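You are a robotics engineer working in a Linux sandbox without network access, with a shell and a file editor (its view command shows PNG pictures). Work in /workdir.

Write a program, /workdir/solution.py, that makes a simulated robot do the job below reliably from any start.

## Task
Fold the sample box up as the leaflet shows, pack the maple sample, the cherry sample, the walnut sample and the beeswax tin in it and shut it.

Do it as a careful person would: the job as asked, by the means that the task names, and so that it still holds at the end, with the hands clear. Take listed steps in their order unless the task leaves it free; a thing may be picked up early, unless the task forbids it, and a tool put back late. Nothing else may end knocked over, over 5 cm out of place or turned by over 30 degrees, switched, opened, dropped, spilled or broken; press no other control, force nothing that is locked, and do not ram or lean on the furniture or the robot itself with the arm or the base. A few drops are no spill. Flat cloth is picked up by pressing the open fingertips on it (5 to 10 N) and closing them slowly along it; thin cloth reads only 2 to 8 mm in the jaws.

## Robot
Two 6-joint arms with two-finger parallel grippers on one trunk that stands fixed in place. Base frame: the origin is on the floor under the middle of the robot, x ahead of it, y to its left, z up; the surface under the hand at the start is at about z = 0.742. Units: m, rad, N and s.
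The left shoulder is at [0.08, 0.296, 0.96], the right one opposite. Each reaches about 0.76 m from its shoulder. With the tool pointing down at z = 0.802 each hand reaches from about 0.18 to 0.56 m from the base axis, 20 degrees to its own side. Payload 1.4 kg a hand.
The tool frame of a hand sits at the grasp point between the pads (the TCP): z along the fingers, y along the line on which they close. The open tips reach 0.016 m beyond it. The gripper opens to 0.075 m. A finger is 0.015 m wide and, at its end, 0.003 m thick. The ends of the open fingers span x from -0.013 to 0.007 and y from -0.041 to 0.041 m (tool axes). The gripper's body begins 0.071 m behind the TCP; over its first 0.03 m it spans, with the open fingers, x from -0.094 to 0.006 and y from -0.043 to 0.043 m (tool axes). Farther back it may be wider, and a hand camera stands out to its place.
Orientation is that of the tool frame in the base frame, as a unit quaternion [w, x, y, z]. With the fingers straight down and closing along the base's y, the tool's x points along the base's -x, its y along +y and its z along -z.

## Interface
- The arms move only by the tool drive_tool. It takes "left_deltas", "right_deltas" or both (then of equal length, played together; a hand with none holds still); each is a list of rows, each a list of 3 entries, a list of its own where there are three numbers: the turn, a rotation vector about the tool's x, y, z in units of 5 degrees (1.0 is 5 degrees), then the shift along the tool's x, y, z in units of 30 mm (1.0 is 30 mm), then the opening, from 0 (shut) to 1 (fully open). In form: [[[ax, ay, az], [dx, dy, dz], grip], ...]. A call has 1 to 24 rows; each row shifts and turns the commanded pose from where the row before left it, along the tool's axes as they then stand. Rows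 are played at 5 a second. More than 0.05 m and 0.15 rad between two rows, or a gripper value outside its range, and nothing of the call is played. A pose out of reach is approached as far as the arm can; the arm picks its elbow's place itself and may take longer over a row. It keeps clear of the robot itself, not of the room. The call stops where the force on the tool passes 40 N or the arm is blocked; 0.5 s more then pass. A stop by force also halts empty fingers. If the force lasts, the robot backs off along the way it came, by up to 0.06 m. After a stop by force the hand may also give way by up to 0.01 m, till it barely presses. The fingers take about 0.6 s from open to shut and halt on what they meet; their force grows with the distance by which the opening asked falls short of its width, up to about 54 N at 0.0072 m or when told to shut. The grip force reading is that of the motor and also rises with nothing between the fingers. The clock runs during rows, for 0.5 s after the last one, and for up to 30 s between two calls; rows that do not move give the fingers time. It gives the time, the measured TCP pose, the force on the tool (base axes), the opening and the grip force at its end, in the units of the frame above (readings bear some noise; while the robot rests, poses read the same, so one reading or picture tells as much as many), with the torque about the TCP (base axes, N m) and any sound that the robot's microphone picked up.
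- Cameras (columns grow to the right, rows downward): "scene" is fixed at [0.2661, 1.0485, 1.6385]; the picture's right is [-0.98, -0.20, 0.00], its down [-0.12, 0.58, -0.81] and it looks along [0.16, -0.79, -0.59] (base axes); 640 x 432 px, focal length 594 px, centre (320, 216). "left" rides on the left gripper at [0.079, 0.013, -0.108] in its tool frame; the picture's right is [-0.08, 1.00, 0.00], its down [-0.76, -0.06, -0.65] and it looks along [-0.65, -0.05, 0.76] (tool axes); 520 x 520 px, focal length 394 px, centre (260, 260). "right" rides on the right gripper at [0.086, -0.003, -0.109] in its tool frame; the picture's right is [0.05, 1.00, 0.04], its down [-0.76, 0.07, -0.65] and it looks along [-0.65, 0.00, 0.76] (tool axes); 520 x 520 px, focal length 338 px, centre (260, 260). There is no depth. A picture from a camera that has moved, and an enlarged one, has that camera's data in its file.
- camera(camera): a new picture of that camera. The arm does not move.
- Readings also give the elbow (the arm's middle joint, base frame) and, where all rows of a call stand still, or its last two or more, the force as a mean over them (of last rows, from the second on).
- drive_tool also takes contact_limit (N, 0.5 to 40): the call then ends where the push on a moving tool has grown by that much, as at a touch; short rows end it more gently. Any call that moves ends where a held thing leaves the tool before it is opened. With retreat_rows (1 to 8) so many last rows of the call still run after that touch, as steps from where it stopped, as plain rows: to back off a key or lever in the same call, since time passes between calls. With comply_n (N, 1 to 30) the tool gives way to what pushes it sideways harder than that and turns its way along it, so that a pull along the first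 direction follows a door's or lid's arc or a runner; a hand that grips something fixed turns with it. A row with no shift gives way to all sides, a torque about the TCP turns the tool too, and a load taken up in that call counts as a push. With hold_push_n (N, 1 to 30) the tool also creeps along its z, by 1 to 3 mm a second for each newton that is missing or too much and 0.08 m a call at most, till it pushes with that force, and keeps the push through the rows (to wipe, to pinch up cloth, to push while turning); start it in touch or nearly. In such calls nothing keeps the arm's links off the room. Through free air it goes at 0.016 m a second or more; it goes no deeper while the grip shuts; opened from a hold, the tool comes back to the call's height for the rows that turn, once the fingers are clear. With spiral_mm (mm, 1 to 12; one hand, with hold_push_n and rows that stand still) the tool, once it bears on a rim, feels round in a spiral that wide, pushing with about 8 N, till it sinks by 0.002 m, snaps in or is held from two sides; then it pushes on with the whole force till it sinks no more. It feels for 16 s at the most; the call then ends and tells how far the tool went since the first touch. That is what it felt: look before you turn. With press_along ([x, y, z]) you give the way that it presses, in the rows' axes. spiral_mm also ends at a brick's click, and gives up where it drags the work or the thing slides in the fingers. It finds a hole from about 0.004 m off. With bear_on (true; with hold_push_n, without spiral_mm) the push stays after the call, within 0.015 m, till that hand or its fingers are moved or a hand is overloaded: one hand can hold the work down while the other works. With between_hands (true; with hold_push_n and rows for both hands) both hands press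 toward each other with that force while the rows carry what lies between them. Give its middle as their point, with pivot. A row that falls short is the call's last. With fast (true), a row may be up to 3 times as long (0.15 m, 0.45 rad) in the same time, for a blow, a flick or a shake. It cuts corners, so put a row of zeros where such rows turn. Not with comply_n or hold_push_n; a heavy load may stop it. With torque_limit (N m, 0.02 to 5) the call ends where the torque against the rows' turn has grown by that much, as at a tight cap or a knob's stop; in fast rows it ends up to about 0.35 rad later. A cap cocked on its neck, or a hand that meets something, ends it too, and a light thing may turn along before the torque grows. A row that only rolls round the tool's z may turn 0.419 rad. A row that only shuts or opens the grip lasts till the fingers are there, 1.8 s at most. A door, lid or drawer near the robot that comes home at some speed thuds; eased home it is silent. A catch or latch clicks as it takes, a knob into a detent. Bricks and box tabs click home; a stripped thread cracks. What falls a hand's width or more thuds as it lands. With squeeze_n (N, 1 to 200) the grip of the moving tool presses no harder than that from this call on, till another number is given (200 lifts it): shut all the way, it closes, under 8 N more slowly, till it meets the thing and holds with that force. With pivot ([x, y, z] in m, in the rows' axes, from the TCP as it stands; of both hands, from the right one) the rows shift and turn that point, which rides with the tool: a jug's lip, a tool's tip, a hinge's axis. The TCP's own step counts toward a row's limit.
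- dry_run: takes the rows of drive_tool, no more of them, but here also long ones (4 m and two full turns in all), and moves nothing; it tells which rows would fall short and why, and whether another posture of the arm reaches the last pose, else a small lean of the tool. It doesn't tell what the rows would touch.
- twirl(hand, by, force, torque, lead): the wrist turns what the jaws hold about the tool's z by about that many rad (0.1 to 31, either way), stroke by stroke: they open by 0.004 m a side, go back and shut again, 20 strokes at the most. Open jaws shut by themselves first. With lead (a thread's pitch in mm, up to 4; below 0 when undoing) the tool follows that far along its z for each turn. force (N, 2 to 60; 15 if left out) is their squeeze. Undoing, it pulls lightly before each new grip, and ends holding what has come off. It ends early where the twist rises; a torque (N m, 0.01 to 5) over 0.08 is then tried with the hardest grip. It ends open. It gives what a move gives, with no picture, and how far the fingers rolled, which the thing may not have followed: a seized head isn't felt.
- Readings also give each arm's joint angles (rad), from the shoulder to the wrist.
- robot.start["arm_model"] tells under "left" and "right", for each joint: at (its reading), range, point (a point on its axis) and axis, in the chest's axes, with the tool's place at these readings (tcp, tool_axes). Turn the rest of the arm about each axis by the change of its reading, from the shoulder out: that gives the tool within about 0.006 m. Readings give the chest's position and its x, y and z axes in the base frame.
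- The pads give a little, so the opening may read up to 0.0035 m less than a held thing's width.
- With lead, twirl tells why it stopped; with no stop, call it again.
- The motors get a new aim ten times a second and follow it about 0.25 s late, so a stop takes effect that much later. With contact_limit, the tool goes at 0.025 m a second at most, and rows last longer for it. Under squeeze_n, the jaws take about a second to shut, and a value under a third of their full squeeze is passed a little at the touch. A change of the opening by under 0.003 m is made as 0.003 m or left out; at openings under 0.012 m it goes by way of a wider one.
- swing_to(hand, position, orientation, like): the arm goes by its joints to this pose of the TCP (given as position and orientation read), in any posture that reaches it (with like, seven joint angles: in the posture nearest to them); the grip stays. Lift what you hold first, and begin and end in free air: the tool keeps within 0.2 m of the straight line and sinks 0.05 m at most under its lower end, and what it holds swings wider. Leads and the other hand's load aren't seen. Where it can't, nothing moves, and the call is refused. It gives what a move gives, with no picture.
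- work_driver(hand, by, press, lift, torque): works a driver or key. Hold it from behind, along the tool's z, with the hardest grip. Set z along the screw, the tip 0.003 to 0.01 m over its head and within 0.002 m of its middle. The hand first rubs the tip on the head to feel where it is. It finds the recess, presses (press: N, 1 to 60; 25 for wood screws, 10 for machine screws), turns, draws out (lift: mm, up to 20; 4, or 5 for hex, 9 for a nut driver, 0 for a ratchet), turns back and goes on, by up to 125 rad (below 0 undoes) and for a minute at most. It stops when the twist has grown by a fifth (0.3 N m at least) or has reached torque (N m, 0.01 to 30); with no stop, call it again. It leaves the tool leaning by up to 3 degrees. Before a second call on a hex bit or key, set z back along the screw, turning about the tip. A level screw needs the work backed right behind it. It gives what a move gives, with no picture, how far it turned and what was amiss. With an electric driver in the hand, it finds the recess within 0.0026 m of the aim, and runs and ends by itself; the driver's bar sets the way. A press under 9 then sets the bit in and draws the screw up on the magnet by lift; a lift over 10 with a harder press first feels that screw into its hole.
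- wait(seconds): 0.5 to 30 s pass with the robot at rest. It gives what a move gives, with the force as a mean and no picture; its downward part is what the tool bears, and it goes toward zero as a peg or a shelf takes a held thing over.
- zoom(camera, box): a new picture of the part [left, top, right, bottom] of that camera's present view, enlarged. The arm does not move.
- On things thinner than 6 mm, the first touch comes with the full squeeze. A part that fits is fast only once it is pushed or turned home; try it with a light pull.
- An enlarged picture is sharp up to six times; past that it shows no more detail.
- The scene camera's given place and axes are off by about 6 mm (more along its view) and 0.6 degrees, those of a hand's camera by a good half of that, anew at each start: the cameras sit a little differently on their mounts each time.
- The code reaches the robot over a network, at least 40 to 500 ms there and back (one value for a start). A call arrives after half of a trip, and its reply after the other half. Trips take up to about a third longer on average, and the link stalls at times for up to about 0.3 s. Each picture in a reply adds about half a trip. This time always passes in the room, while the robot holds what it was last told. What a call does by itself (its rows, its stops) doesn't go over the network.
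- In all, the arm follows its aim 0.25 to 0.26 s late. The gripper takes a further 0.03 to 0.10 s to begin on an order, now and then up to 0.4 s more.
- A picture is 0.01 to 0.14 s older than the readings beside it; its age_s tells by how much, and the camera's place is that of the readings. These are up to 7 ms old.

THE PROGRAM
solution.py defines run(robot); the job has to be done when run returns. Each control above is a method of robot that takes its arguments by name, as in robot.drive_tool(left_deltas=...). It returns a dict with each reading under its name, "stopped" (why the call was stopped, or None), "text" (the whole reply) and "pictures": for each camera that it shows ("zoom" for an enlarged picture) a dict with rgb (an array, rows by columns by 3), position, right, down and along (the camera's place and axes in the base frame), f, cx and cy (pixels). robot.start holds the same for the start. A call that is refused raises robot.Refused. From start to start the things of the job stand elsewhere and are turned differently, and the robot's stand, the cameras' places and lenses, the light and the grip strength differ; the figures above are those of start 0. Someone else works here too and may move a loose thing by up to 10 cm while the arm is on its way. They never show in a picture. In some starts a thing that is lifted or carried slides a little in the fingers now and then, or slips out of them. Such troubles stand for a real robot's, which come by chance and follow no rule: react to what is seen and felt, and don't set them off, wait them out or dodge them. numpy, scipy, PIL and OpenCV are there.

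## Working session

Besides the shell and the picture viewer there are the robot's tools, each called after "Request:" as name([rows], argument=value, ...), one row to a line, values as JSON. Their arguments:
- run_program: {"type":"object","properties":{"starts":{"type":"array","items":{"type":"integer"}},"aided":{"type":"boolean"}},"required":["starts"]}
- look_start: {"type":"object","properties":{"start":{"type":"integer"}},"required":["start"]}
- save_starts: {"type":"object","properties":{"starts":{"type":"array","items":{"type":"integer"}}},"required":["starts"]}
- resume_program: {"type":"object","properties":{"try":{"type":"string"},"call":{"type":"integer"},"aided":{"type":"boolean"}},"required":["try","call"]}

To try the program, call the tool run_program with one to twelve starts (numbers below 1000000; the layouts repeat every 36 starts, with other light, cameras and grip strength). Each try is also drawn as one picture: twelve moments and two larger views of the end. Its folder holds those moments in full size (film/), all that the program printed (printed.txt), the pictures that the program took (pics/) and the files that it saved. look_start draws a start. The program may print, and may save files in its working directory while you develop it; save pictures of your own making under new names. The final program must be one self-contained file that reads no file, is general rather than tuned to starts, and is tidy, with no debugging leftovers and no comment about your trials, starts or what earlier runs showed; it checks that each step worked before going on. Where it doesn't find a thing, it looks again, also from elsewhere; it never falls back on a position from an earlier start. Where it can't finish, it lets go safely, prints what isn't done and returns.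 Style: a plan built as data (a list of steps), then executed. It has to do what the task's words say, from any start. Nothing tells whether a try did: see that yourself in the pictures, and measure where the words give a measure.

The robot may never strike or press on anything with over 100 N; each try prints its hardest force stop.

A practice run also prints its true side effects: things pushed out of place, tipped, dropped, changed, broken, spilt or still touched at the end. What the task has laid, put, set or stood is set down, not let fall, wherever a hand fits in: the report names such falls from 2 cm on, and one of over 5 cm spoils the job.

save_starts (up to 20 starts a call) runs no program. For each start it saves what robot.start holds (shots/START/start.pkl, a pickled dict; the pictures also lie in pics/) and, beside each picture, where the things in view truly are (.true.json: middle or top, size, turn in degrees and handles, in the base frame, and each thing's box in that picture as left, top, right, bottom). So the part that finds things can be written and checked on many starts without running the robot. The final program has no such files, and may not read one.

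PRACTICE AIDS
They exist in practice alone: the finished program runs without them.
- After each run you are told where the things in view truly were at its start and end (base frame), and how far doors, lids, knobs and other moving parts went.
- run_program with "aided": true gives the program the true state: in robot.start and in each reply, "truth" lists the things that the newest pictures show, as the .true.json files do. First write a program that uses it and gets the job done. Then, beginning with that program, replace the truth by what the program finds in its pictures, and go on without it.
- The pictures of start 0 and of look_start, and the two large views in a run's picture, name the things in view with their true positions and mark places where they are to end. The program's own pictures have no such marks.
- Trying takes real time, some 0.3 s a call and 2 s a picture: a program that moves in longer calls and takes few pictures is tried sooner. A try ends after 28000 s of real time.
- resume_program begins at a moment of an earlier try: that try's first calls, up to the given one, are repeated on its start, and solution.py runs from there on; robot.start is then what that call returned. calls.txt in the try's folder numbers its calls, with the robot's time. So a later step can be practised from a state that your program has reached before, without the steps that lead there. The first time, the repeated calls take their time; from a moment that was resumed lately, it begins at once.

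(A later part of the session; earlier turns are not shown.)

```bash
cd /workdir; cat src/fold.py
```

```text
# ---------------------------------------------------------------- folding

ROLLED = ("front wall", "wall top", "inner wall")
FRONT_WORK, BACK_WORK = 0.07, -0.01
STAND_OFF = pose(None, (0.03, 0, -0.06))


def springback(angle):
    """By how many degrees a crease opens again after it was bent that far."""
    return min(angle, 0.42 * angle + 6)


class Crease:
    """The crease of a panel that starts flat on the table, at the place where it is worked."""

    DEPTH, BEHIND = 0.014, 0.012

    def __init__(self, carton, name, spot):
        panel, T = carton.panels[name], carton.place
        self.name, self.width = name, np.ptp(panel.corners @ panel.axis)
        self.length = max(np.max((carton.panels[other].corners - panel.crease) @ panel.out) for other in carton.carried_by(name))
        self.span = self.length * cosd(carton.angles[name]) + self.BEHIND
        self.out, self.axis = T[:3, :3] @ panel.out, T[:3, :3] @ panel.axis
        self.origin = apply(T, panel.crease)
        self.origin += self.axis * (self.axis @ (carton.at(*spot, 0) - self.origin))

    def radial(self, angle):
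        return cosd(angle) * self.out + sind(angle) * EZ

    def normal(self, angle):
        return self.radial(angle + 90)

    def finger(self, R, gap):
        """The tip of the outer finger's pad in the tool frame; of the inner one for a negative gap."""
        return TIP + np.sign(R[:, 1] @ self.out) * gap / 2 * EY

    def pinched(self, R, roll, gap):
        """The pose with the inner fingertip on the card just behind the crease."""
        point = self.origin - self.BEHIND * self.out + (CARD / 2 + 0.005 * abs(R[2, 0])) * EZ
        return tip_at(turn(self.axis, roll) @ R, point, self.finger(R, -gap))

    def edged(self, R, outside):
        """The pose with the outer fingertip on the table, that far outside the panel's edge."""
        point = self.origin + (self.span - self.BEHIND + outside) * self.out + (0.005 * abs(R[2, 0]) - CARD / 2) * EZ
        return tip_at(turn(self.axis, -6) @ R, point, self.finger(R, self.span))

    def pushed(self, angle, moment):
        """Where an upright finger's tip is that holds the panel at an angle, and the force that it needs."""
        corner = self.origin + self.length * self.radial(angle) - CARD / 2 * self.normal(angle)
        if angle > 90:
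            return corner - self.DEPTH * self.radial(angle), moment / (self.length - self.DEPTH) * self.normal(angle)
        way = self.normal(max(angle, 80))
        return corner - min(self.DEPTH, self.length * sind(angle)) * EZ, moment / self.length * way / (way @ self.normal(angle))

    def angle_at(self, point):
        """The angle at which the panel is held by an upright finger with its tip at this point."""
        run, rise = (point - self.origin) @ self.out, (point - self.origin)[2]
        if run > CARD / 2:
            return np.degrees(np.arccos(min(1, (run - CARD / 2) / self.length)))
        return np.degrees(np.arctan2(-run, rise) + np.arcsin(CARD / 2 / max(np.hypot(run, rise), CARD))) + 90


class Job(Bench):
    stiffness = 0.026

    def hand(self, role):
        """The hand at the box's "front" or the one at its "lid"."""
        return HANDS[(role == "lid") == (self.carton.near > 0)]

    def slide_blank(self):
        """Drags the flat blank to its workplace with the fingertips of both hands."""
        carton, rig, target = self.carton, self.rig, self.workplace(FRONT_WORK)
        for hand in HANDS:
            self.park(hand)
            self.set_gap(hand, 0)
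        for _ in range(4):
            middle = pose(None, (0, 0.07, 0))
            miss = difference(carton.place @ middle, target @ middle)
            print('slide miss', miss[:2]*1000, np.degrees(miss[5:])) #D
            if np.linalg.norm(miss[:2]) < 0.015 and abs(miss[5]) < 0.06:
                return
            motions = [blend(carton.place @ middle, target @ middle, share) @ inverse(carton.place @ middle)
                       for share in np.linspace(0, 1.08, 7)]
            ways = {}
            for role, lidwards in (("front", (-60, -105)), ("lid", (200, 260, 305))):
                hand, options = self.hand(role), []
                for nearer, lidward in itertools.product((0, 65), lidwards):
                    track = [apply(motion, carton.at(nearer, lidward, 1.5)) for motion in motions]
                    points = (track[0] + 0.03 * EZ, *track[::3], track[-1] + 0.06 * EZ)
                    options += [Option(2 * cost + nearer / 30, [tip_at(R, point) for point in points], (R, track))
                                for cost, R in self.leanings(hand, track[3], 30) if self.tabletop.room(np.array(track)) > 0.015]
                option = self.choose(hand, options, still=2)
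                self.travel(hand, option.postures[0])
                R, track = option.detail
                pull = 5 * (track[-1] - track[0]) / max(0.008, np.linalg.norm(track[-1] - track[0]))
                ways[hand] = [Goal(option.poses[1], -11 * EZ, TIP)] + [Goal(tip_at(R, p), pull - 11 * EZ, TIP) for p in track[1:]]
            rig.move({hand: [Goal(way[0].pose)] + way for hand, way in ways.items()}, speed=0.03)
            for _ in range(3):
                lags = {hand: (apply(way[-1].pose, TIP) - apply(rig.tool(hand), TIP)) * (1, 1, 0) for hand, way in ways.items()}
                print('    lags', [l*1000 for l in lags.values()]) #D
                if np.abs(list(lags.values())).max() < 0.005:
                    break
                rig.move({hand: Goal(pose(None, np.clip(lag, -0.02, 0.02)) @ rig.aim(hand), rig.arms[hand].load[:3], TIP)
                          for hand, lag in lags.items()}, speed=0.03)
            stand = {hand: rig.tool(hand) for hand in HANDS}
            rig.move({hand: [Goal(T, -7 * EZ, TIP), Goal(T), Goal(raised(T, 0.05), rows=3)] for hand, T in stand.items()})
            self.park(self.hand("lid"))
            self.viewpoint(self.hand("front"), apply(target, (0, 0.04, 0)), carton.way(1, -1, 0))
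            carton.place = target.copy()
            self.watch(self.hand("front"), reach=0.12)
        raise Failure("the blank doesn't slide to its place")

    def straddles(self, crease):
        """(Cost, orientation) of a hand whose jaws close across a crease."""
        for side in (1, -1):
            for lean in range(-40, 41, 10):
                yield lean ** 2 / 30, turn(crease.out, lean) @ tool_axes(-EZ, side * crease.axis)

    def pry(self, hand, R, crease):
        """Starts a flat panel upward: pinches it between its edge and a fingertip behind the crease, and rolls the hand."""
        rig, span, outer = self.rig, crease.span, crease.finger(R, crease.span)

        def goal(roll, closer, rows=2):
            gap, force = span - max(0, closer - 0.004), np.interp(roll, (20, 40), (23, 17)) * EZ + 6 * crease.out
            return Goal(crease.pinched(R, roll, gap), -force, crease.finger(R, -gap * np.interp(roll, (-4, 0), (0.8, 1))), span - closer, rows)

        beside = crease.edged(R, 0.009)
        rig.move({hand: [Goal(raised(beside, 0.02), opening=span), Goal(beside), Goal(beside, -3.5 * EZ, outer)]}, speed=0.05)
        s1(self, hand, outer, 'down') #D
        rig.move({hand: Goal(crease.edged(R, 0), -3.5 * EZ - 7 * crease.out, outer, rows=6)}, speed=0.02, rest=1)
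        s1(self, hand, outer, 'edge') #D
        try:
            rig.move({hand: [goal(-4, 0), goal(-4, 0.004, 1)]})
            rig.move({hand: [*(goal(roll, 0.004) for roll in (0, 4, 7)), goal(7, 0.0072, 1), *(goal(roll, 0.0072) for roll in (10, 14, 18, 23)),
                             *(goal(roll, 0.0104, 1) for roll in range(24, 41, 4))]})
            print('     pry', mm(self, apply(rig.tool(hand), crease.finger(R, -rig.gap(hand)))), rig.gap(hand), rig.reply[hand+'_gripper_force'], [true_angle(self, n) for n in self.carton.carried_by(crease.name)]) #D
            rig.move({hand: Goal(rig.aim(hand), -5 * EZ, crease.finger(R, -span), opening=span + 0.007)})
        except Halt:
            print('     pry slipped') #D
            self.set_gap(hand, span + 0.007)
        rig.move({hand: [Goal(raised(rig.aim(hand), 0.003)), Goal(raised(crease.pinched(R, 0, span), 0.065), rows=3)]}, rest=1)

    def sweep(self, hand, R, crease, peak):
        """Pushes a raised panel over to an angle with the pad of one finger, and eases it back."""
        rig, start = self.rig, self.carton.angles[crease.name]
        wide, lift = max(0.035, crease.length * cosd(start) + 0.019), 0.005 * abs(R[2, 0]) * EZ

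        def goal(angle, share=1.0, extra=0.0):
            gap = np.interp(angle, (start, max(80, start + 1)), (wide, 0.035))
            point, force = crease.pushed(angle, self.stiffness * crease.width * springback(max(angle, 90)))
            tip, force = crease.finger(R, gap), force * np.interp(angle - start, (0, 25), (0.8, 1.05))
            return Goal(tip_at(R, point + lift, tip), share * force + extra * unit(force), tip, gap)

        first = goal(start, 0)
        beside = pose(None, 0.007 * crease.out) @ first.pose
        rig.move({hand: [Goal(raised(beside, 0.03), opening=first.opening), Goal(beside), first]}, speed=0.06)
        angle, extra = start, 0.0
        if start < 60:
            rig.move({hand: [goal(angle) for angle in (start, *np.linspace(start, 60, 7))]}, speed=0.02)
            angle = 60
            s1(self, hand, crease.finger(R, rig.gap(hand)), '60') #D
        for _ in range(14):
            aim = min(angle + 10, peak)
            rig.move({hand: goal(aim, min(1, (aim - start) / springback(aim)), extra)}, speed=0.02)
            tip = apply(rig.tool(hand), crease.finger(R, rig.gap(hand))) - lift
            angle = crease.angle_at(tip)
            if 0: print('     %.0f is %.0f r %.0f' % (aim, angle, 1000 * np.linalg.norm(np.cross(tip - crease.origin, crease.axis))), 'ff', dirn(self, rig.arms[hand].load[:3]), 'push', dirn(self, rig.push(hand, crease.finger(R, 0.035))), true_angle(self, crease.name)) #D
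            if angle > min(peak - 1.5, aim + 18, 165):
                break
            extra = np.clip(extra + np.interp(angle, (100, 140), (0.1, 0.4)) * (aim + 3 - angle), -2, 16)
        if peak > 165:
            angle = peak
            rig.move({hand: goal(peak, 1, 12)}, speed=0.02, rest=3)
        peek(self, hand, 'peak') #D
        rest = angle - springback(angle)
        back = [goal(step, max(0, 0.7 * (step - rest) / (angle - rest))) for step in np.linspace(angle, rest - 12, 8)]
        rig.move({hand: back + [Goal(raised(back[-1].pose, 0.045))]}, speed=0.05)
        self.carton.angles[crease.name] = rest

    def fold(self, role, name, spots, holds, peak, least):
        """Folds a flat panel over to a peak angle, at one of the spots, so that it stays at the least angle or more."""
        hand, options = self.hand(role), []
        wide = self.carton.panels[name].length + Crease.BEHIND
        for cost, *spot in spots:
            crease = Crease(self.carton, name, spot)
            options += [Option(cost + more, [raised(crease.pinched(R, 0, wide), 0.065), *(crease.pinched(R, roll, wide) for roll in (-3, 35)),
                                             *(tip_at(R, crease.pushed(angle, 0)[0], crease.finger(R, 0.035)) for angle in (80, peak))], (R, spot))
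                        for more, R in self.straddles(crease)]
        self.free_hands()
        option = self.hold(other_hand(hand), holds, self.feasible(hand, options, wide, but=self.carton.carried_by(name)))
        R, spot = option.detail
        self.travel(hand, option.postures[0])
        self.watch(hand, reach=0.006)
        for attempt in range(7):
            crease = Crease(self.carton, name, spot)
            if self.carton.angles[name] < 19 - 2 * attempt:
                self.unsure = {name: (0, 50)}
                self.pry(hand, R, crease)
            else:
                self.unsure = {name: (5, 120), **{ear: (-55, 5) for ear in self.carton.carried_by(name)[1:]}}
                self.sweep(hand, R, crease, peak)
                self.rig.move({hand: Goal(raised(crease.pinched(R, 0, wide), 0.085))}, rest=1)
            self.watch(hand)
            if self.carton.angles[name] >= least:
                return
        raise Failure(f"the {name} doesn't stay up")

    def on_ear(self, name, angle, facing, lean):
        """The pose of a hand that has an ear between its jaws."""
        ear = self.carton.panels[name]
        up = self.carton.panels[ear.parent].out
        R = turn(ear.axis, max(0, -angle)) @ tool_axes(-up, facing * ear.out) @ turn(EY, lean)
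        return (self.carton.frames({name: angle, ear.parent: 92})[name]
                @ tip_at(R, ear.crease + (0.041 + 0.003 * facing) * ear.out + 0.045 * up, vec(-0.007, 0, -0.002)))

    def tuck(self, role, name, holds, wall=None, peak=160, least=75):
        """Twists an ear inward between the jaws, so far that it stays at about a right angle."""
        hand, rig, carton = self.hand(role), self.rig, self.carton
        side, start, options = carton.panels[name].parent, carton.angles[name], []
        for facing, first, last in itertools.product((1, -1), range(-30, 31, 15), range(-30, 31, 15)):
            def grasp(angle, facing=facing, leans=(first, last)):
                return self.on_ear(name, angle, facing, np.interp(angle, (0, 150), leans))
            poses = [raised(grasp(start), 0.05)] + [grasp(angle) for angle in np.linspace(start, peak + 3, 5)] + [raised(grasp(85), 0.05)]
            options.append(Option((abs(first) + abs(last) + abs(first - last)) / 4, poses, grasp))
        self.free_hands()
        workers = self.feasible(hand, options, 0.026, but=[name, side])
        option = self.hold_by(other_hand(hand), wall, holds, workers) if wall else self.hold(other_hand(hand), holds, workers)
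        grasp = option.detail
        self.set_gap(hand, 0.04)
        self.travel(hand, option.postures[0])
        self.watch(hand, reach=0.006)
        for _ in range(3):
            self.unsure = {side: (55, 100), name: (-45, 130)}
            first, start, rest = grasp(carton.angles[name]), max(carton.angles[name], 0), peak - 4 - springback(peak)
            rig.move({hand: [Goal(raised(first, 0.04)), Goal(first), Goal(grasp(start), opening=0.02), Goal(grasp(start), opening=0.005, rows=3)]}, speed=0.06)
            rig.move({hand: [Goal(grasp(angle)) for angle in np.linspace(start, peak, 12)]}, speed=0.04, rest=1)
            s1(self, hand); print('      ', np.degrees(difference(rig.aim(hand), rig.tool(hand))[3:]), angles(rig.robot)) #D
            rig.move({hand: [Goal(grasp(angle), opening=gap) for angle, gap in np.linspace((peak - 5, 0.013), (rest, 0.03), 6)]
                      + [Goal(raised(grasp(rest), 0.05))]}, speed=0.06, rest=1)
            carton.angles[name] = rest
            self.watch(hand)
            if carton.angles[name] >= least:
                return
            peak = min(peak + least + 8 - carton.angles[name], 170)
        raise Failure(f"the {name} doesn't stay in")

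    def rolling(self, R, angles, gap):
        """The goal for the leading finger that holds the front wall, its top and the inner wall at these angles."""
        carton, depth, total = self.carton, 0.019, sum(angles)
        frames, inward = carton.frames(dict(zip(ROLLED, angles))), carton.way(0, 1, 0)
        T = frames["inner wall"]
        contact = apply(T, (0, -0.1873 + depth * np.interp(total, (100, 120), (0, 1)), -CARD / 2))
        tip = contact - np.interp(total, (100, 120), (1, 0)) * (min(depth, contact[2] - self.table) * EZ + 0.27 * depth * inward) - 0.003 * inward
        force = np.interp(angles[0], (15, 60), (3.8, 2.6)) * inward + np.interp(angles[0], (0, 30, 85), (1, 0, -1.5)) * EZ
        point = TIP + np.sign(R[:, 1] @ inward) * gap / 2 * EY
        return Goal(tip_at(R, tip + 0.005 * abs(R[2, 0]) * EZ, point), force, point, gap)

    def roll_front(self, holds):
        hand, rig, carton = self.hand("front"), self.rig, self.carton
        crease = Crease(carton, "wall top", (0, 0))
        wide = crease.span
        options = [Option(cost, [raised(crease.pinched(R, 0, wide), 0.065), crease.pinched(R, -3, wide), crease.pinched(R, 35, wide)]
                          + [self.rolling(R, angles, 0.045).pose for angles in ((45, 40, 5), (90, 60, 10), (90, 90, 80))], R)
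                   for cost, R in self.straddles(crease)]
        self.free_hands()
        option = self.hold(other_hand(hand), holds, self.feasible(hand, options, wide, but=ROLLED))
        R = option.detail
        self.travel(hand, option.postures[0])
        self.watch(hand, reach=0.006)
        for attempt in range(5):
            if carton.angles["wall top"] < 12 - attempt:
                self.unsure = {"wall top": (0, 45)}
                self.pry(hand, R, Crease(carton, "wall top", (0, 0)))
                self.watch(hand, reach=0.006)
        if carton.angles["wall top"] < 5:
            raise Failure("the inner wall doesn't come off the table")
        self.R = R; checkpoint(self, 'pried') #D
        self.roll(hand, R)
        for name in (*ROLLED, "near side", "far side", "near front ear", "far front ear"):
            carton.angles[name] = 90.0
            carton.locked.add(name)
        if not borne_out(self.watch(hand), ROLLED):
            raise Failure("the front wall doesn't stay rolled")

    def roll(self, hand, R):
        """Pushes the front wall up by the inner wall's edge, and goes on over the ears and down."""
        rig, carton, inward = self.rig, self.carton, self.carton.way(0, 1, 0)

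        def finger(gap):
            return TIP + np.sign(R[:, 1] @ inward) * gap / 2 * EY

        def reached():
            return carton.measure(apply(rig.tool(hand), finger(rig.gap(hand))) - 0.005 * abs(R[2, 0]) * EZ)[1:]

        def goal(lidward, up, push, press, gap=0.066):
            point = carton.at(0, lidward, up) + 0.005 * abs(R[2, 0]) * EZ
            return Goal(tip_at(R, point, finger(gap)), push * inward - press * EZ, finger(gap), gap)

        def tell(tag): print('    ', tag, reached(), 'g%.1f' % (rig.gap(hand) * 1000), dirn(self, rig.push(hand, finger(rig.gap(hand)))), angles(rig.robot)) #D
        start = vec(*(carton.angles[name] for name in ROLLED))
        first = pose(None, carton.way(0, -0.007, 0)) @ self.rolling(R, start, 0.012).pose
        rig.move({hand: [Goal(raised(first, 0.03), opening=0.012), Goal(first)]}, speed=0.06)
        top, inner = max(40, start[1] + 12), start[2] + 11
        stages = [(*start, 0.012), (start[0] + 6, start[1] + 12, inner - 5, 0.012), (max(35, start[0] + 10), top, inner, 0.03), (85, top + 10, inner, 0.06)]
        rig.move({hand: [self.rolling(R, values[:3], values[3]) for a, b in zip(stages, stages[1:]) for values in np.linspace(a, b, 5)[1:]]}, speed=0.025)
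        tell('up') #D
        for press in (8, 8, 12, 15):
            for g in (goal(-51, 64, 1.5, 3.5), goal(-48, 54, 1.5, 5), goal(-48, 42, 1.5, press)):
                rig.move({hand: g}, speed=0.025)
                tell('') #D
            if reached()[1] < 46:
                break
            rig.move({hand: goal(-54, 72, 2, 2)}, speed=0.025)
            tell('ease') #D
        rig.move({hand: [goal(-50, 38, 0, 6, 0.04), goal(-57, 30, 0, 5, 0.027), goal(-57, 10, 0, 4, 0.027)]}, speed=0.025)
        tell('down') #D
        rig.clicks = 0
        shut = goal(-73, 14, 2, 0, 0.01)
        shut.opening = 0
        rig.move({hand: shut}, speed=0.025, rest=5, squeeze_n=40)
        rig.move({hand: shut}, rest=3, squeeze_n=200)
        tell('shut') #D
        T = rig.tool(hand)
        tilted = about(apply(T, TIP), turn(np.cross(EZ, inward), 9)) @ T
        rig.move({hand: [Goal(T, -18 * EZ), Goal(tilted, -18 * EZ, rows=5), Goal(T, rows=5), Goal(T, opening=0.035, rows=3),
                         Goal(raised(T, 0.055))]}, speed=0.06)
        self.set_gap(hand, 0)
        top = tip_at(R, carton.at(0, -75, 54))
        rig.move({hand: [Goal(top), Goal(top, -27 * EZ, TIP), Goal(top, -27 * EZ, TIP, rows=2), Goal(top), Goal(raised(top, 0.05))]}, speed=0.06)
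        tell('locked %d' % rig.clicks) #D

    def lidding(self, wall, lid, depth, share=1.0, nearer=0):
        """The goal for the finger that holds back wall and lid at these angles, its tip that far past the lid's edge."""
        carton, front, angle = self.carton, self.carton.way(0, -1, 0), wall + lid
        T = carton.frames({"back wall": wall, "lid": lid})["lid"]
        edge = 0.328 if carton.angles["flap"] < 45 else 0.2855
        R = turn(np.cross(front, EZ), 30) @ tool_axes(-EZ, carton.way(1, 0, 0))
        gap = np.interp(angle, (90, 120), (0.066, 0.045))
        tip = apply(T, (carton.near * nearer, edge, -CARD / 2)) + depth / 1000 * (R[:, 2] if angle < 60 else -T[:3, 1])
        rise = np.interp(angle, (30, 60, 100, 130, 180), (45, 30, -10, -50, -80))
        point = TIP - np.sign(R[:, 1] @ front) * gap / 2 * EY
        return Goal(tip_at(R, tip, point), share * 1.2 * (cosd(rise) * front + sind(rise) * EZ), point, gap)
```

```bash
cd /workdir; cat src/job.py
```

```text
# ---------------------------------------------------------------- moving and looking

TIP = vec(-0.001, 0, 0.0165)
USUAL_POSTURE = vec(0.5, 0.5, 1.4, 1, 1.57, 0)
PARKED = vec(-0.3, -0.7, 2.2, 1.2, 1.57, 0)
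OVERVIEW = [vec(1.2, -0.4, 1.8, 1.3, 2.1, -1.8), vec(0.8, -0.4, 1.4, 1.3, 1.4, -1.7), vec(0.4, 0.1, 1.0, 1.3, 1.9, -1.9),
            vec(0.3, -0.1, 1.4, 1.4, 2.2, -1.9), vec(-0.2, -0.5, 1.9, 1.3, 2.2, -1.7)]


def tip_at(R, point, tip=TIP):
    return pose(R, point - R @ tip)


def raised(T, height):
    return pose(None, height * EZ) @ T


def borne_out(tally, names):
    """Whether enough of these panels' edges were found where they were looked for."""
    fitting, sought = sum((tally[name] for name in names), vec(2, 0))
    return fitting > 0.43 * sought


class Option:
    """A way for a hand to do something: what speaks against it, the poses that it passes, and any detail."""

    def __init__(self, cost, poses, detail=None):
        self.cost, self.poses, self.detail = cost, poses, detail
        self.postures = self.balls = None

    def __lt__(self, other):
        return self.cost < other.cost


class Bench:
    """What is known of the workplace, and how the arms get about in it."""

    def __init__(self, robot):
        self.rig = Rig(robot)
        self.table = 0.742
        self.tabletop = Block(np.eye(4), (0.6, -0.5, 0), (1, 0.4, 1.1))
        self.carton, self.unsure = None, {}
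        self.items, self.packed, self.carried = {}, {}, None
        self.clasping = set()

    def low_things(self, but=()):
        """The table and what lies on it, but for some panels or items."""
        return ([floor(self.table)] + (self.carton.blocks(but=but) if self.carton else [])
                + [item.block() for name, item in self.items.items() if name not in (*but, *self.packed, self.carried)])

    def travel(self, hand, q, extra=()):
        arm = self.rig.arms[hand]
        self.rig.anchor(hand)
        if np.abs(arm.aim - q).max() < 1e-3:
            return
        obstacles = TRUNK + [self.tabletop] + self.low_things() + [Balls(self.rig.balls(other_hand(hand)))] + list(extra)
        way = find_way(arm, q, self.rig.gap(hand), obstacles)
        if way is None:
            raise Failure(f"the {hand} arm finds no free way")
        self.rig.swing(hand, way)

    def park(self, hand):
        self.let_go(hand)
        self.travel(hand, PARKED)

    def postures(self, hand, poses):
        """Motor angles for a series of poses; None if one is out of reach."""
        arm, found = self.rig.arms[hand], [USUAL_POSTURE]
        for T in poses:
            if np.linalg.norm(apply(T, (-0.044, 0, -0.166)) - arm.chain.points[0] - 0.04 * EZ) > 0.62:
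                return None
            q, miss = arm.solve(T, found[-1])
            if miss > 5e-4:
                return None
            found.append(q)
        return found[1:]

    def feasible(self, hand, options, gap=0.0, but=(), avoid=(), fingers=6, still=99, press=0):
        """Yields the options that are in reach and leave room, the best first, with their postures and the space they take."""
        arm, ready = self.rig.arms[hand], []
        high, low = TRUNK + [self.tabletop], self.low_things(but)
        for option in sorted(options):
            while ready and ready[0].cost <= option.cost:
                yield heapq.heappop(ready)
            option.postures, spaces, room = self.postures(hand, option.poses), [], 1.0
            for k, q in enumerate(option.postures or ()):
                spaces.append(arm_balls(arm, q, gap))
                room = min(room, np.min((q - arm.chain.low) / SAFE_FROM_LOW), np.min((arm.chain.high - q) / SAFE_FROM_HIGH),
                           *((thing.clearance(spaces[k]) - 0.008) / 0.025 for thing in high),
                           *((thing.clearance(spaces[k]) - 0.012) / 0.04 for thing in avoid),
                           *(thing.clearance(spaces[k][fingers:]) / 0.012 for thing in (low if k < still else low[:1])))
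            if spaces and room > 0 and press:
                spaces.append(arm_balls(arm, arm.beyond(option.postures[1], Goal(option.poses[1], -press * EZ, TIP).load), gap))
                room = min(room, *((thing.clearance(spaces[-1]) - 0.008) / 0.025 for thing in [*TRUNK, *avoid]))
            if spaces and room > 0:
                option.cost += 40 * (1 - room) + 70 * max(0, 1.1 - min(q[2] for q in option.postures))
                option.balls = np.vstack(spaces)
                option.room = room #D
                heapq.heappush(ready, option)
        yield from sorted(ready)

    def choose(self, hand, options, *limits, **more):
        for option in self.feasible(hand, options, *limits, **more):
            tell(self, hand, option) #D
            return option
        raise Failure(f"the {hand} hand has no room")

    def team(self, workers, holders):
        """The best pair of a working and a holding hand's options that keep clear of each other."""
        workers, best = list(itertools.islice(workers, 30)), (np.inf, None)
        for holder in holders if workers else ():
            if holder.cost + workers[0].cost >= best[0]:
                break
            for worker in workers:
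                room = min(1, (Balls(worker.balls).clearance(holder.balls) - 0.008) / 0.025)
                if room > 0:
                    best = min(best, (holder.cost + worker.cost + 40 * (1 - room), (worker, holder)))
        if best[1] is None:
            raise Failure("the hands have no room to work together")
        tell(self, 'work', best[1][0]); tell(self, 'hold', best[1][1], 'apart %.0f total %.0f' % (1000 * Balls(best[1][0].balls).clearance(best[1][1].balls), best[0])) #D
        return best[1]

    def leanings(self, hand, point, most=50):
        """(Cost, orientation) of a hand that points down at a place."""
        home = unit((self.rig.arms[hand].chain.points[0] - point) * (1, 1, 0))
        for lean in range(0, most + 1, 10):
            for aside in (0, -30, 30, -60, 60, -90, 90) if lean else (0,):
                tilt = turn(np.cross(EZ, turn(EZ, aside) @ home), lean)
                for roll in (0, -45, 45, -90, 90):
                    yield lean ** 2 / 30 + abs(aside) / 30 + abs(roll) / 30, tilt @ tool_axes(-EZ, turn(EZ, roll) @ home)

    def approach(self, hand, option, gap):
        """Takes a hand to the first pose of an option; the other one makes way if it must."""
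        self.set_gap(hand, gap)
        if Balls(option.balls).clearance(self.rig.balls(other_hand(hand))) < 0.03:
            self.park(other_hand(hand))
        self.travel(hand, option.postures[0])

    def hold(self, hand, spots, workers, force=24):
        """Presses the box to the table at one of the spots (cost, nearer, lidward). Gives the other hand's option that suits it."""
        options = [Option(cost + more, [tip_at(R, self.carton.at(*spot, up)) for up in (30, 1.5, 70)])
                   for cost, *spot in spots for more, R in self.leanings(hand, self.carton.at(*spot, 0), 40)]
        worker, holder = self.team(workers, self.feasible(hand, options, press=force))
        self.approach(hand, holder, 0)
        T = holder.poses[1]
        self.rig.move({hand: [Goal(raised(T, -0.001)), Goal(T, -force * EZ, TIP)]}, speed=0.06)
        return worker

    def clasps(self, wall, spots):
        """(Cost, pose) of a hand that has a wall between its jaws at one of the spots."""
        along = self.carton.place[:3, :3] @ self.carton.panels[wall].axis
        for (cost, *spot), side, lean in itertools.product(spots, (1, -1), range(-40, 41, 10)):
            yield cost + lean ** 2 / 40, tip_at(turn(np.cross(EZ, along), lean) @ tool_axes(-EZ, side * along), self.carton.at(*spot, 28))

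    def clasp(self, hand, option, force=8):
        """Takes a wall between the jaws and holds the box down by it."""
        self.approach(hand, option, 0.034)
        T = option.poses[1]
        self.rig.move({hand: [Goal(T), Goal(T, opening=0), Goal(T, rows=5), Goal(T, -force * EZ, TIP)]}, speed=0.06, squeeze_n=25)
        self.clasping.add(hand)

    def hold_by(self, hand, wall, spots, workers):
        """Holds the box by a wall at one of the spots. Gives the other hand's option that suits it."""
        options = [Option(cost, [raised(T, 0.055), T]) for cost, T in self.clasps(wall, spots)]
        worker, holder = self.team(workers, self.feasible(hand, options, 0.03, but=self.carton.carried_by(wall), press=8))
        self.clasp(hand, holder)
        return worker

    def let_go(self, hand, height=0.06):
        """Lifts a hand that presses on the box or clasps it."""
        if hand in self.clasping:
            T = self.rig.tool(hand)
            self.rig.move({hand: [Goal(T, opening=0.034), Goal(T, rows=4), Goal(raised(T, height))]}, squeeze_n=200)
            self.clasping.remove(hand)
        elif self.rig.arms[hand].load.any():
            T = self.rig.aim(hand)
            self.rig.move({hand: [Goal(T), Goal(raised(T, 0.01), rows=2), Goal(raised(T, height))]})

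    def free_hands(self):
        for hand in HANDS:
            self.let_go(hand)

    def settle(self, hand, goal, within=0.0012):
        """Brings a hand that has come to rest near a goal closer to it."""
        for _ in range(3):
            lag = goal.pose[:3, 3] - self.rig.tool(hand)[:3, 3]
            if np.linalg.norm(lag) < within:
                break
            further = copy.copy(goal)
            further.pose = pose(None, np.clip(0.8 * lag, -0.006, 0.006)) @ self.rig.aim(hand)
            self.rig.move({hand: further})

    def set_gap(self, hand, gap):
        if abs(self.rig.arms[hand].grip * 0.075 - gap) > 1e-4:
            self.rig.move({hand: Goal(self.rig.aim(hand), opening=gap)}, rest=2, squeeze_n=200)

    def viewpoint(self, hand, point, toward):
        """Takes a hand to where its camera looks down on a point, from about the given side."""
        arm, options = self.rig.arms[hand], []
        sight = arm.mount[:3, :3] @ unit((0, -0.17, 1))
        for aside in range(-150, 181, 30):
            for lean in (-20, 0, 20):
                for sideways in (0, -20, 20):
                    R = tool_axes(-EZ, turn(EZ, aside) @ toward) @ turn(EY, -lean) @ turn(EX, sideways)
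                    for distance in (0.33, 0.39):
                        T = tip_at(R, point, arm.mount[:3, 3] + distance * sight)
                        options.append(Option(abs(aside) / 4 + (lean + 20) / 5 + abs(sideways) / 10 + 30 * distance, [T]))
        avoid = [Balls(self.rig.balls(other_hand(hand))), floor(self.table + 0.02)]
        self.travel(hand, self.choose(hand, options, self.rig.gap(hand), fingers=0, avoid=avoid).postures[0])

    def watch(self, *hands, reach=0.015):
        """Finds the box and the creases in doubt anew, with these hands' cameras and the scene camera."""
        carton, corners = self.carton, self.carton.corners()
        for hand in hands:
            self.rig.anchor(hand)
        views = [*map(self.rig.look, hands), self.rig.look_scene(np.vstack([corners, corners + 0.05 * EZ]))]
        place, angles, eyes = carton.place, carton.angles, [view.place for view in views]
        before = copy.deepcopy(self.carton), eyes #D
        for reach in [reach] + [wider for wider in (0.048, 0.12) if wider > reach]:
            carton.angles = dict(angles)
            tally = carton.track(views, self.unsure, reach)
            report(self, views, before, self.unsure, reach, tally) #D
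            strain = max(np.linalg.norm(np.cross(*(apply(inverse(T), carton.place[:3, 3]) for T in (eye, view.place))))
                         / np.linalg.norm(eye[:3, 3] - place[:3, 3]) for eye, view in zip(eyes, views))
            if strain < 0.008 and sum(tally.values())[0] > 40 and borne_out(tally, tally) and borne_out(tally, self.unsure):
                self.unsure = {}
                return tally
            carton.place, carton.angles = place, angles
            for view, eye in zip(views, eyes):
                view.place = eye
        raise Failure("the box isn't seen where it should be")
```

```bash
cd /workdir; cat src/rig.py src/arm.py
```

```text
# ---------------------------------------------------------------- the robot

class Failure(Exception):
    """A step can't be done."""


class Halt(Failure):
    """The robot has ended a move early."""


def tool_axes(along, x_hint):
    """Orientation with the fingers along a direction and the camera's side toward another."""
    z = unit(along)
    x = unit(np.asarray(x_hint, float) - z * (z @ x_hint))
    return np.column_stack([x, np.cross(z, x), z])


class Goal:
    """A true pose of a tool, with the force that it exerts there at one of its points and the jaws' gap."""

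    def __init__(self, place, force=(0, 0, 0), point=(0, 0, 0), opening=None, rows=1):
        self.pose, self.opening, self.rows = place, opening, rows
        self.load = np.concatenate([force, np.cross(place[:3, :3] @ point, force)])


class Rig:
    """Moves the arms to true poses and takes pictures from true places."""

    clicks = 0

    def __init__(self, robot):
        self.robot = robot
        self.reply = robot.start
        self.arms = {hand: Arm(robot.start, hand) for hand in HANDS}
        self.scene = View(robot.start["pictures"]["scene"], "scene")
        self.tints = dict.fromkeys(("scene", *HANDS), USUAL_TINT)

    def joints(self, hand):
        """The motor angles, sharpened by the finer reading of the tool's position."""
        q = read_joints(self.reply, hand)
        T, J = self.arms[hand].chain.jacobian(q)
        return q + np.linalg.pinv(J[:3], 0.05) @ (self.reply[hand + "_position"] - T[:3, 3])

    def tool(self, hand):
        arm = self.arms[hand]
        return arm.frames(arm.short_of(self.joints(hand)), swing=arm.drift[0])[0]

    def aim(self, hand):
        return self.arms[hand].tool(self.arms[hand].aim)

    def gap(self, hand):
        return self.reply[hand + "_finger_gap"]

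    def balls(self, hand):
        return arm_balls(self.arms[hand], self.joints(hand), self.gap(hand))

    def push(self, hand, point):
        """The force that a point of the tool exerts, from how far the joints trail their command."""
        arm, q = self.arms[hand], self.joints(hand)
        T, points, axes = arm.chain.frames(q)
        torques = STIFFNESS * (arm.chain.solve(arm.sent, q)[0] - q - arm.drift * DEAD_BAND)
        levers = np.cross(axes, apply(T, point) - points)
        return np.linalg.lstsq(levers / FRICTION[:, None], torques / FRICTION, rcond=None)[0]

    def cut_short(self, hand):
        """Whether the motors' effort shows that the robot has dropped the command that was sent."""
        arm, q = self.arms[hand], self.joints(hand)
        T, J = arm.chain.jacobian(q)
        if np.linalg.norm(arm.sent[:3, 3] - T[:3, 3]) < (0.012 if arm.load.any() else 0.035):
            return False
        felt = -J.T @ np.concatenate([self.reply[hand + "_force"], self.reply[hand + "_wrist_torque"]])
        missing = STIFFNESS * (arm.chain.solve(arm.sent, q)[0] - q) - felt
        weights = np.linalg.inv(J.T * np.repeat((1.5, 0.05), 3) ** 2 @ J + np.diag(FRICTION ** 2))
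        return missing @ weights @ missing > felt @ weights @ felt + 40

    def play(self, paths, **options):
        """Plays lists of (motor angles, load, opening), aiming beyond them by what the joints give under the load."""
        rows = {hand: [] for hand in paths}
        for k in range(max(map(len, paths.values()))):
            ahead, parts = {}, 1
            for hand, path in paths.items():
                arm = self.arms[hand]
                q, arm.load, arm.grip = path[min(k, len(path) - 1)]
                arm.drift, arm.aim = np.clip(arm.drift + (q - arm.aim) / 0.006, -1, 1), q
                ahead[hand] = arm.chain.forward(arm.beyond(q, arm.load) + arm.drift * DEAD_BAND)
                shift, angle = np.linalg.norm(difference(arm.sent, ahead[hand]).reshape(2, 3), axis=1)
                parts = max(parts, 1 + int(shift / 0.0499), 1 + int(angle / 0.1499))
            for hand, T in ahead.items():
                arm = self.arms[hand]
                for left in range(parts, 0, -1):
                    step = inverse(arm.sent) @ blend(arm.sent, T, 1 / left)
                    arm.sent = T if left == 1 else arm.sent @ step
                    rows[hand].append(([np.round(rotvec_of(step[:3, :3]) / np.radians(5), 6).tolist(),
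                                        np.round(step[:3, 3] / 0.03, 6).tolist(), float(arm.grip)], arm.sent))
        for first in range(0, len(rows[hand]), 24):
            for hand in rows:
                options[hand + "_deltas"], sent = map(list, zip(*rows[hand][first:first + 24]))
                self.arms[hand].sent = sent[-1]
            before = {hand: self.joints(hand) for hand in HANDS if hand not in paths}
            self.reply = self.robot.drive_tool(**options)
            self.clicks += self.reply["text"].count("click")
            if self.reply["stopped"] or any(map(self.cut_short, HANDS)):
                self.resume(before)
                raise Halt("an arm was stopped on its way")
            if "out of reach" in self.reply["text"]:
                for hand in paths:
                    self.arms[hand].restart(self.joints(hand))
                raise Halt("an arm has fallen short of its way")

    def resume(self, resting):
        """Takes up the commands after a stop, which drops them for both hands, so that a resting hand presses again."""
        self.reply, presses = self.robot.wait(seconds=1.0), {}
        for hand, arm in self.arms.items():
            if hand in resting and arm.load.any():
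                presses[hand] = [(arm.aim, share * arm.load, arm.grip) for share in (0.3, 0.6, 0.8, 0.95)]
            arm.restart(resting.get(hand, self.joints(hand)))
        if presses:
            self.play(presses)

    def anchor(self, hand):
        """Makes a command that is only roughly known exact again. The hand has to be in free air."""
        arm = self.arms[hand]
        if arm.adrift and not arm.load.any():
            try:
                self.reply = self.robot.swing_to(
                    hand=hand, position=arm.sent[:3, 3].tolist(), like=self.reply[hand + "_joint angles"],
                    orientation=np.roll(Rotation.from_matrix(arm.sent[:3, :3]).as_quat(), 1).tolist())
                arm.adrift = bool(self.reply["stopped"])
            except self.robot.Refused:
                pass
            if arm.adrift:
                arm.restart(self.joints(hand))

    def move(self, goals, speed=0.15, rest=0, **options):
        """Takes tools along straight lines through lists of goals, in step with each other."""
        goals = {hand: way if isinstance(way, list) else [way] for hand, way in goals.items()}
        paths = {hand: [(self.arms[hand].aim, self.arms[hand].load, self.arms[hand].grip)] for hand in goals}
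        now = {hand: self.aim(hand) for hand in goals}
        for k in range(max(map(len, goals.values()))):
            ahead = {hand: way[k] for hand, way in goals.items() if k < len(way) and way[k] is not None}
            count = 1
            for hand, goal in ahead.items():
                step = difference(now[hand], goal.pose)
                count = max(count, goal.rows, int(np.ceil(max(
                    np.linalg.norm(step[:3]) / min(0.04, speed / 5), np.linalg.norm(step[3:]) / min(0.11, speed * 2),
                    np.linalg.norm(goal.load[:3] - paths[hand][-1][1][:3]) / 3))))
            for hand, path in paths.items():
                q, load, grip = path[-1]
                for share in np.arange(1, count + 1) / count:
                    if hand not in ahead:
                        path.append(path[-1])
                        continue
                    goal = ahead[hand]
                    q, miss = self.arms[hand].solve(blend(now[hand], goal.pose, share), q)
                    if miss > 0.004:
                        raise Failure(f"the {hand} hand can't reach its way")
                    opening = grip if goal.opening is None else grip + (np.clip(goal.opening / 0.075, 0, 1) - grip) * share
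                    path.append((q, load + (goal.load - load) * share, opening))
            now.update({hand: goal.pose for hand, goal in ahead.items()})
        self.play({hand: path[1:] + [path[-1]] * rest for hand, path in paths.items()}, **options)

    def swing(self, hand, stops):
        """Takes an arm through a list of motor angles."""
        arm, path = self.arms[hand], []
        fine = [a + (b - a) * share for a, b in zip([arm.aim] + stops, stops)
                for share in np.linspace(0, 1, 2 + int(np.abs(b - a).max() / 0.012))[1:]]
        T, q, previous = arm.sent, arm.aim, arm.aim
        for ahead in fine:
            step = difference(T, arm.chain.forward(ahead))
            if np.linalg.norm(step[:3]) > 0.046 or np.linalg.norm(step[3:]) > 0.14 or np.abs(ahead - q).max() > 0.17:
                path.append(previous)
                T, q = arm.chain.forward(previous), previous
            previous = ahead
        self.play({hand: [(q, np.zeros(6), arm.grip) for q in path + [stops[-1]] * 3]})

    def look(self, hand):
        arm = self.arms[hand]
        picture = self.robot.camera(camera=hand)["pictures"][hand]
        view = View(picture, hand, self.tool(hand) @ arm.camera_on_tool(), self.tints[hand])
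        view.joints, view.swing, view.gap = self.joints(hand), arm.drift[0], self.gap(hand)
        view.hide_solids(gripper_solids(view.gap), 6, arm.camera_on_tool())
        view.hide(self.balls(other_hand(hand)))
        return view

    def look_scene(self, points):
        """An enlarged picture of the part of the scene that holds these points."""
        pixels = self.scene.pixels(points)
        low = np.clip(pixels.min(axis=0) - 8, 0, self.scene.size - 60)
        high = np.clip(pixels.max(axis=0) + 8, low + 60, self.scene.size)
        reply = self.robot.zoom(camera="scene", box=[int(v) for v in (*low, *high)])
        view = View(reply["pictures"]["zoom"], "scene", self.scene.place, self.tints["scene"])
        view.hide(np.vstack([self.balls(hand) for hand in HANDS]))
        return view


FINGER_MARK = vec(0.0048, 0, 0.0165) + 0.003 * vec(-0.84, 0, -0.54)
JOINT_SCATTER = np.radians([0.06, 0.04, 0.04, 0.07, 0.1, 0.12])


class Survey:
    """Sightings of the flat blank and the fingertips, and the arms' and cameras' errors that explain them."""

    def __init__(self, rig, blank):
        self.rig = rig
        self.blanks = [blank]
        self.sightings = []
        self.fingertips = {}
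        self.scene_error = np.zeros(6)

    def add(self, view, found):
        seen, covariance = found
        covariance = covariance + np.diag(vec(2, 2, 2, 8, 8, 4) * 1e-4) ** 2
        if view.camera in HANDS:
            _, points, axes = self.rig.arms[view.camera].frames(view.joints)
            R = self.blanks[-1][:3, :3]
            J = np.vstack([(np.cross(axes, self.blanks[-1][:3, 3] - points) @ R).T, (axes @ R).T]) * JOINT_SCATTER
            covariance = covariance + J @ J.T
        self.sightings.append((view.without_picture(), len(self.blanks) - 1, seen, np.linalg.inv(np.linalg.cholesky(covariance))))

    def place_of(self, view, errors=None):
        """Where a picture was truly taken from."""
        if view.camera == "scene":
            return nudged(view.given, self.scene_error if errors is None else errors)
        arm = self.rig.arms[view.camera]
        return arm.frames(view.joints, errors, view.swing)[0] @ arm.camera_on_tool(errors)

    def misses(self, camera, errors, blanks):
        if camera == "scene":
            out = [errors / vec(0.006, 0.006, 0.012, 0.01, 0.01, 0.01)]
        else:
            arm = self.rig.arms[camera]
            out = [(errors - ERROR_USUAL) / ERROR_SPREAD]
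            if camera in self.fingertips:
                view, travel, tips = self.fingertips[camera]
                marks = view.pixels(FINGER_MARK + np.outer([-0.5, 0.5], EY) * travel, arm.camera_on_tool(errors))
                thickness = (tips[3] - tips[2]) / 2
                out.append((marks - [tips[0] + thickness, tips[1] - thickness]).ravel() / 0.4)
        for view, stage, seen, weights in self.sightings:
            if view.camera == camera:
                out.append(weights @ difference(np.eye(4), inverse(blanks[stage]) @ self.place_of(view, errors) @ seen))
        return np.concatenate(out)

    def solve(self):
        """Gauss-Newton over the blank's place and the errors of both arms and the scene camera."""
        def moved(step):
            return [nudged(blank, vec(u, v, step[0], 0, 0, angle))
                    for blank, (u, v, angle) in zip(self.blanks, step[1:ends[0]].reshape(-1, 3))]
        errors = {"scene": self.scene_error, **{hand: arm.errors for hand, arm in self.rig.arms.items()}}
        ends = np.cumsum([1 + 3 * len(self.blanks)] + [len(e) for e in errors.values()])
        for _ in range(3):
            rows, values = [], []
            for (camera, e), first, last in zip(errors.items(), ends, ends[1:]):
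                value = self.misses(camera, e, self.blanks)
                J = np.zeros((len(value), ends[-1]))
                J[:, :ends[0]] = np.array([self.misses(camera, e, moved(d)) - value for d in 1e-6 * np.eye(ends[0])]).T
                J[:, first:last] = np.array([self.misses(camera, e + d, self.blanks) - value
                                             for d in 1e-6 * np.eye(len(e))]).T
                trust = (1 + (value / 4) ** 2) ** -0.5
                rows.append(J * 1e6 * trust[:, None])
                values.append(value * trust)
            step = -np.linalg.lstsq(np.vstack(rows), np.concatenate(values), rcond=None)[0]
            self.blanks = moved(step)
            for e, first, last in zip(errors.values(), ends, ends[1:]):
                e += step[first:last]
            if np.abs(step).max() < 2e-3:
                break
        self.rig.scene.place = nudged(self.rig.scene.given, self.scene_error)


# ---------------------------------------------------------------- arms

# Kinds of error between an arm's readings and its true place: slots and usual size.
OFFSET, GAIN, SAG, PLAY, FOOT, MOUNT, LENGTH = (slice(6 * k, 6 * k + 6) for k in range(7))
ERROR_SPREAD = np.concatenate([
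    np.radians([1.0, 1.0, 1.0, 2.5, 2.5, 2.5]),
    [0.006] * 6,
    np.radians([0.01, 0.08, 0.08, 0.3, 0.3, 0.01]),
    np.radians([0.05, 0.01, 0.01, 0.08, 0.08, 0.08]),
    [0.005] * 3, np.radians([1.0, 1.2, 0.3]),
    [0.003] * 3, np.radians([0.4] * 3),
    [0.003] * 6])
ERROR_USUAL = np.zeros(len(ERROR_SPREAD))
ERROR_USUAL[SAG] = np.radians([0, 0.05, 0.05, 0.25, 0.25, 0])
ERROR_USUAL[PLAY] = np.radians([0.13, 0, 0, 0.12, 0.12, 0.05])
LINK_WEIGHTS = vec(0, 14, 10, 4.5, 4, 7)
CARRIES = np.triu(np.ones((6, 6)))
STIFFNESS = vec(80, 80, 80, 10, 10, 10)
FLEX = np.radians([0.05, 0.05, 0.05, 0.25, 0.25, 0.25])
FRICTION = vec(0.4, 0.6, 0.6, 0.06, 0.06, 0.06)
DEAD_BAND = 0.004


class Arm:
    """One arm: where its tool truly is for given motor angles, and the reverse."""

    def __init__(self, start, hand):
        self.hand = hand
        self.side = 1 if hand == "left" else -1
        self.chain = Chain(start, hand)
        self.errors = ERROR_USUAL.copy()
        self.mount = inverse(read_pose(start, hand)) @ camera_pose(start["pictures"][hand])
        self.sent = read_pose(start, hand)
        self.aim = self.chain.solve(self.sent, read_joints(start, hand))[0]
        self.grip = min(1.0, start[hand + "_finger_gap"] / 0.0745)
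        self.load, self.drift = np.zeros(6), np.zeros(6)
        self.held = np.zeros((0, 4))
        self.adrift = False

    def restart(self, q):
        """Takes these motor angles for the command, after the robot has set it by itself."""
        self.aim, self.sent, self.load, self.adrift = q, self.chain.forward(q), np.zeros(6), True

    def frames(self, q, errors=None, swing=0.0):
        """True pose of the tool, true joint points and axes."""
        e = self.errors if errors is None else errors
        T, points, axes = self.chain.frames(q)
        middles = (points + np.vstack([points[1:], apply(T, (-0.04, 0, -0.05))])) / 2
        lever = CARRIES @ (middles * LINK_WEIGHTS[:, None]) - points * (CARRIES @ LINK_WEIGHTS)[:, None]
        load = lever[:, 0] * axes[:, 1] - lever[:, 1] * axes[:, 0]
        lean = np.tanh(load / 0.05)
        lean[0] = -swing
        bent = q + e[OFFSET] + e[GAIN] * (q - vec(0.5, 0.6, 1.4, 1, 1.5, 0)) + e[SAG] * load + e[PLAY] * lean
        T, points, axes = self.chain.frames(bent)
        T[:3, 3] += e[LENGTH] @ np.diff(np.vstack([points, T[:3, 3]]), axis=0)
        foot = about(points[0], rot(e[FOOT][3:]))
        foot[:3, 3] += e[FOOT][:3]
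        return foot @ T, apply(foot, points), axes @ foot[:3, :3].T

    def tool(self, q):
        return self.frames(q)[0]

    def beyond(self, q, load):
        """The motor angles to ask for so that the soft joints stay at q while the tool exerts a load."""
        return q + self.chain.jacobian(q)[1].T @ load * (1 / STIFFNESS + FLEX)

    def short_of(self, q):
        """The motor angles that would give the same pose as these without the present load."""
        return q - self.chain.jacobian(q)[1].T @ self.load * FLEX

    def camera_on_tool(self, errors=None):
        e = (self.errors if errors is None else errors)[MOUNT]
        return self.mount @ pose(rot(e[3:]), e[:3])

    def solve(self, goal, seed, margin=0.02):
        """Motor angles that bring the tool truly to the pose, and what is left over (m)."""
        q, miss = np.array(seed, float), 0.0
        for _ in range(4):
            before = q
            q, miss = self.chain.solve(goal @ inverse(self.tool(q)) @ self.chain.forward(q), q, margin)
            if np.abs(q - before).max() < 4e-3:
                break
        return q, miss
```

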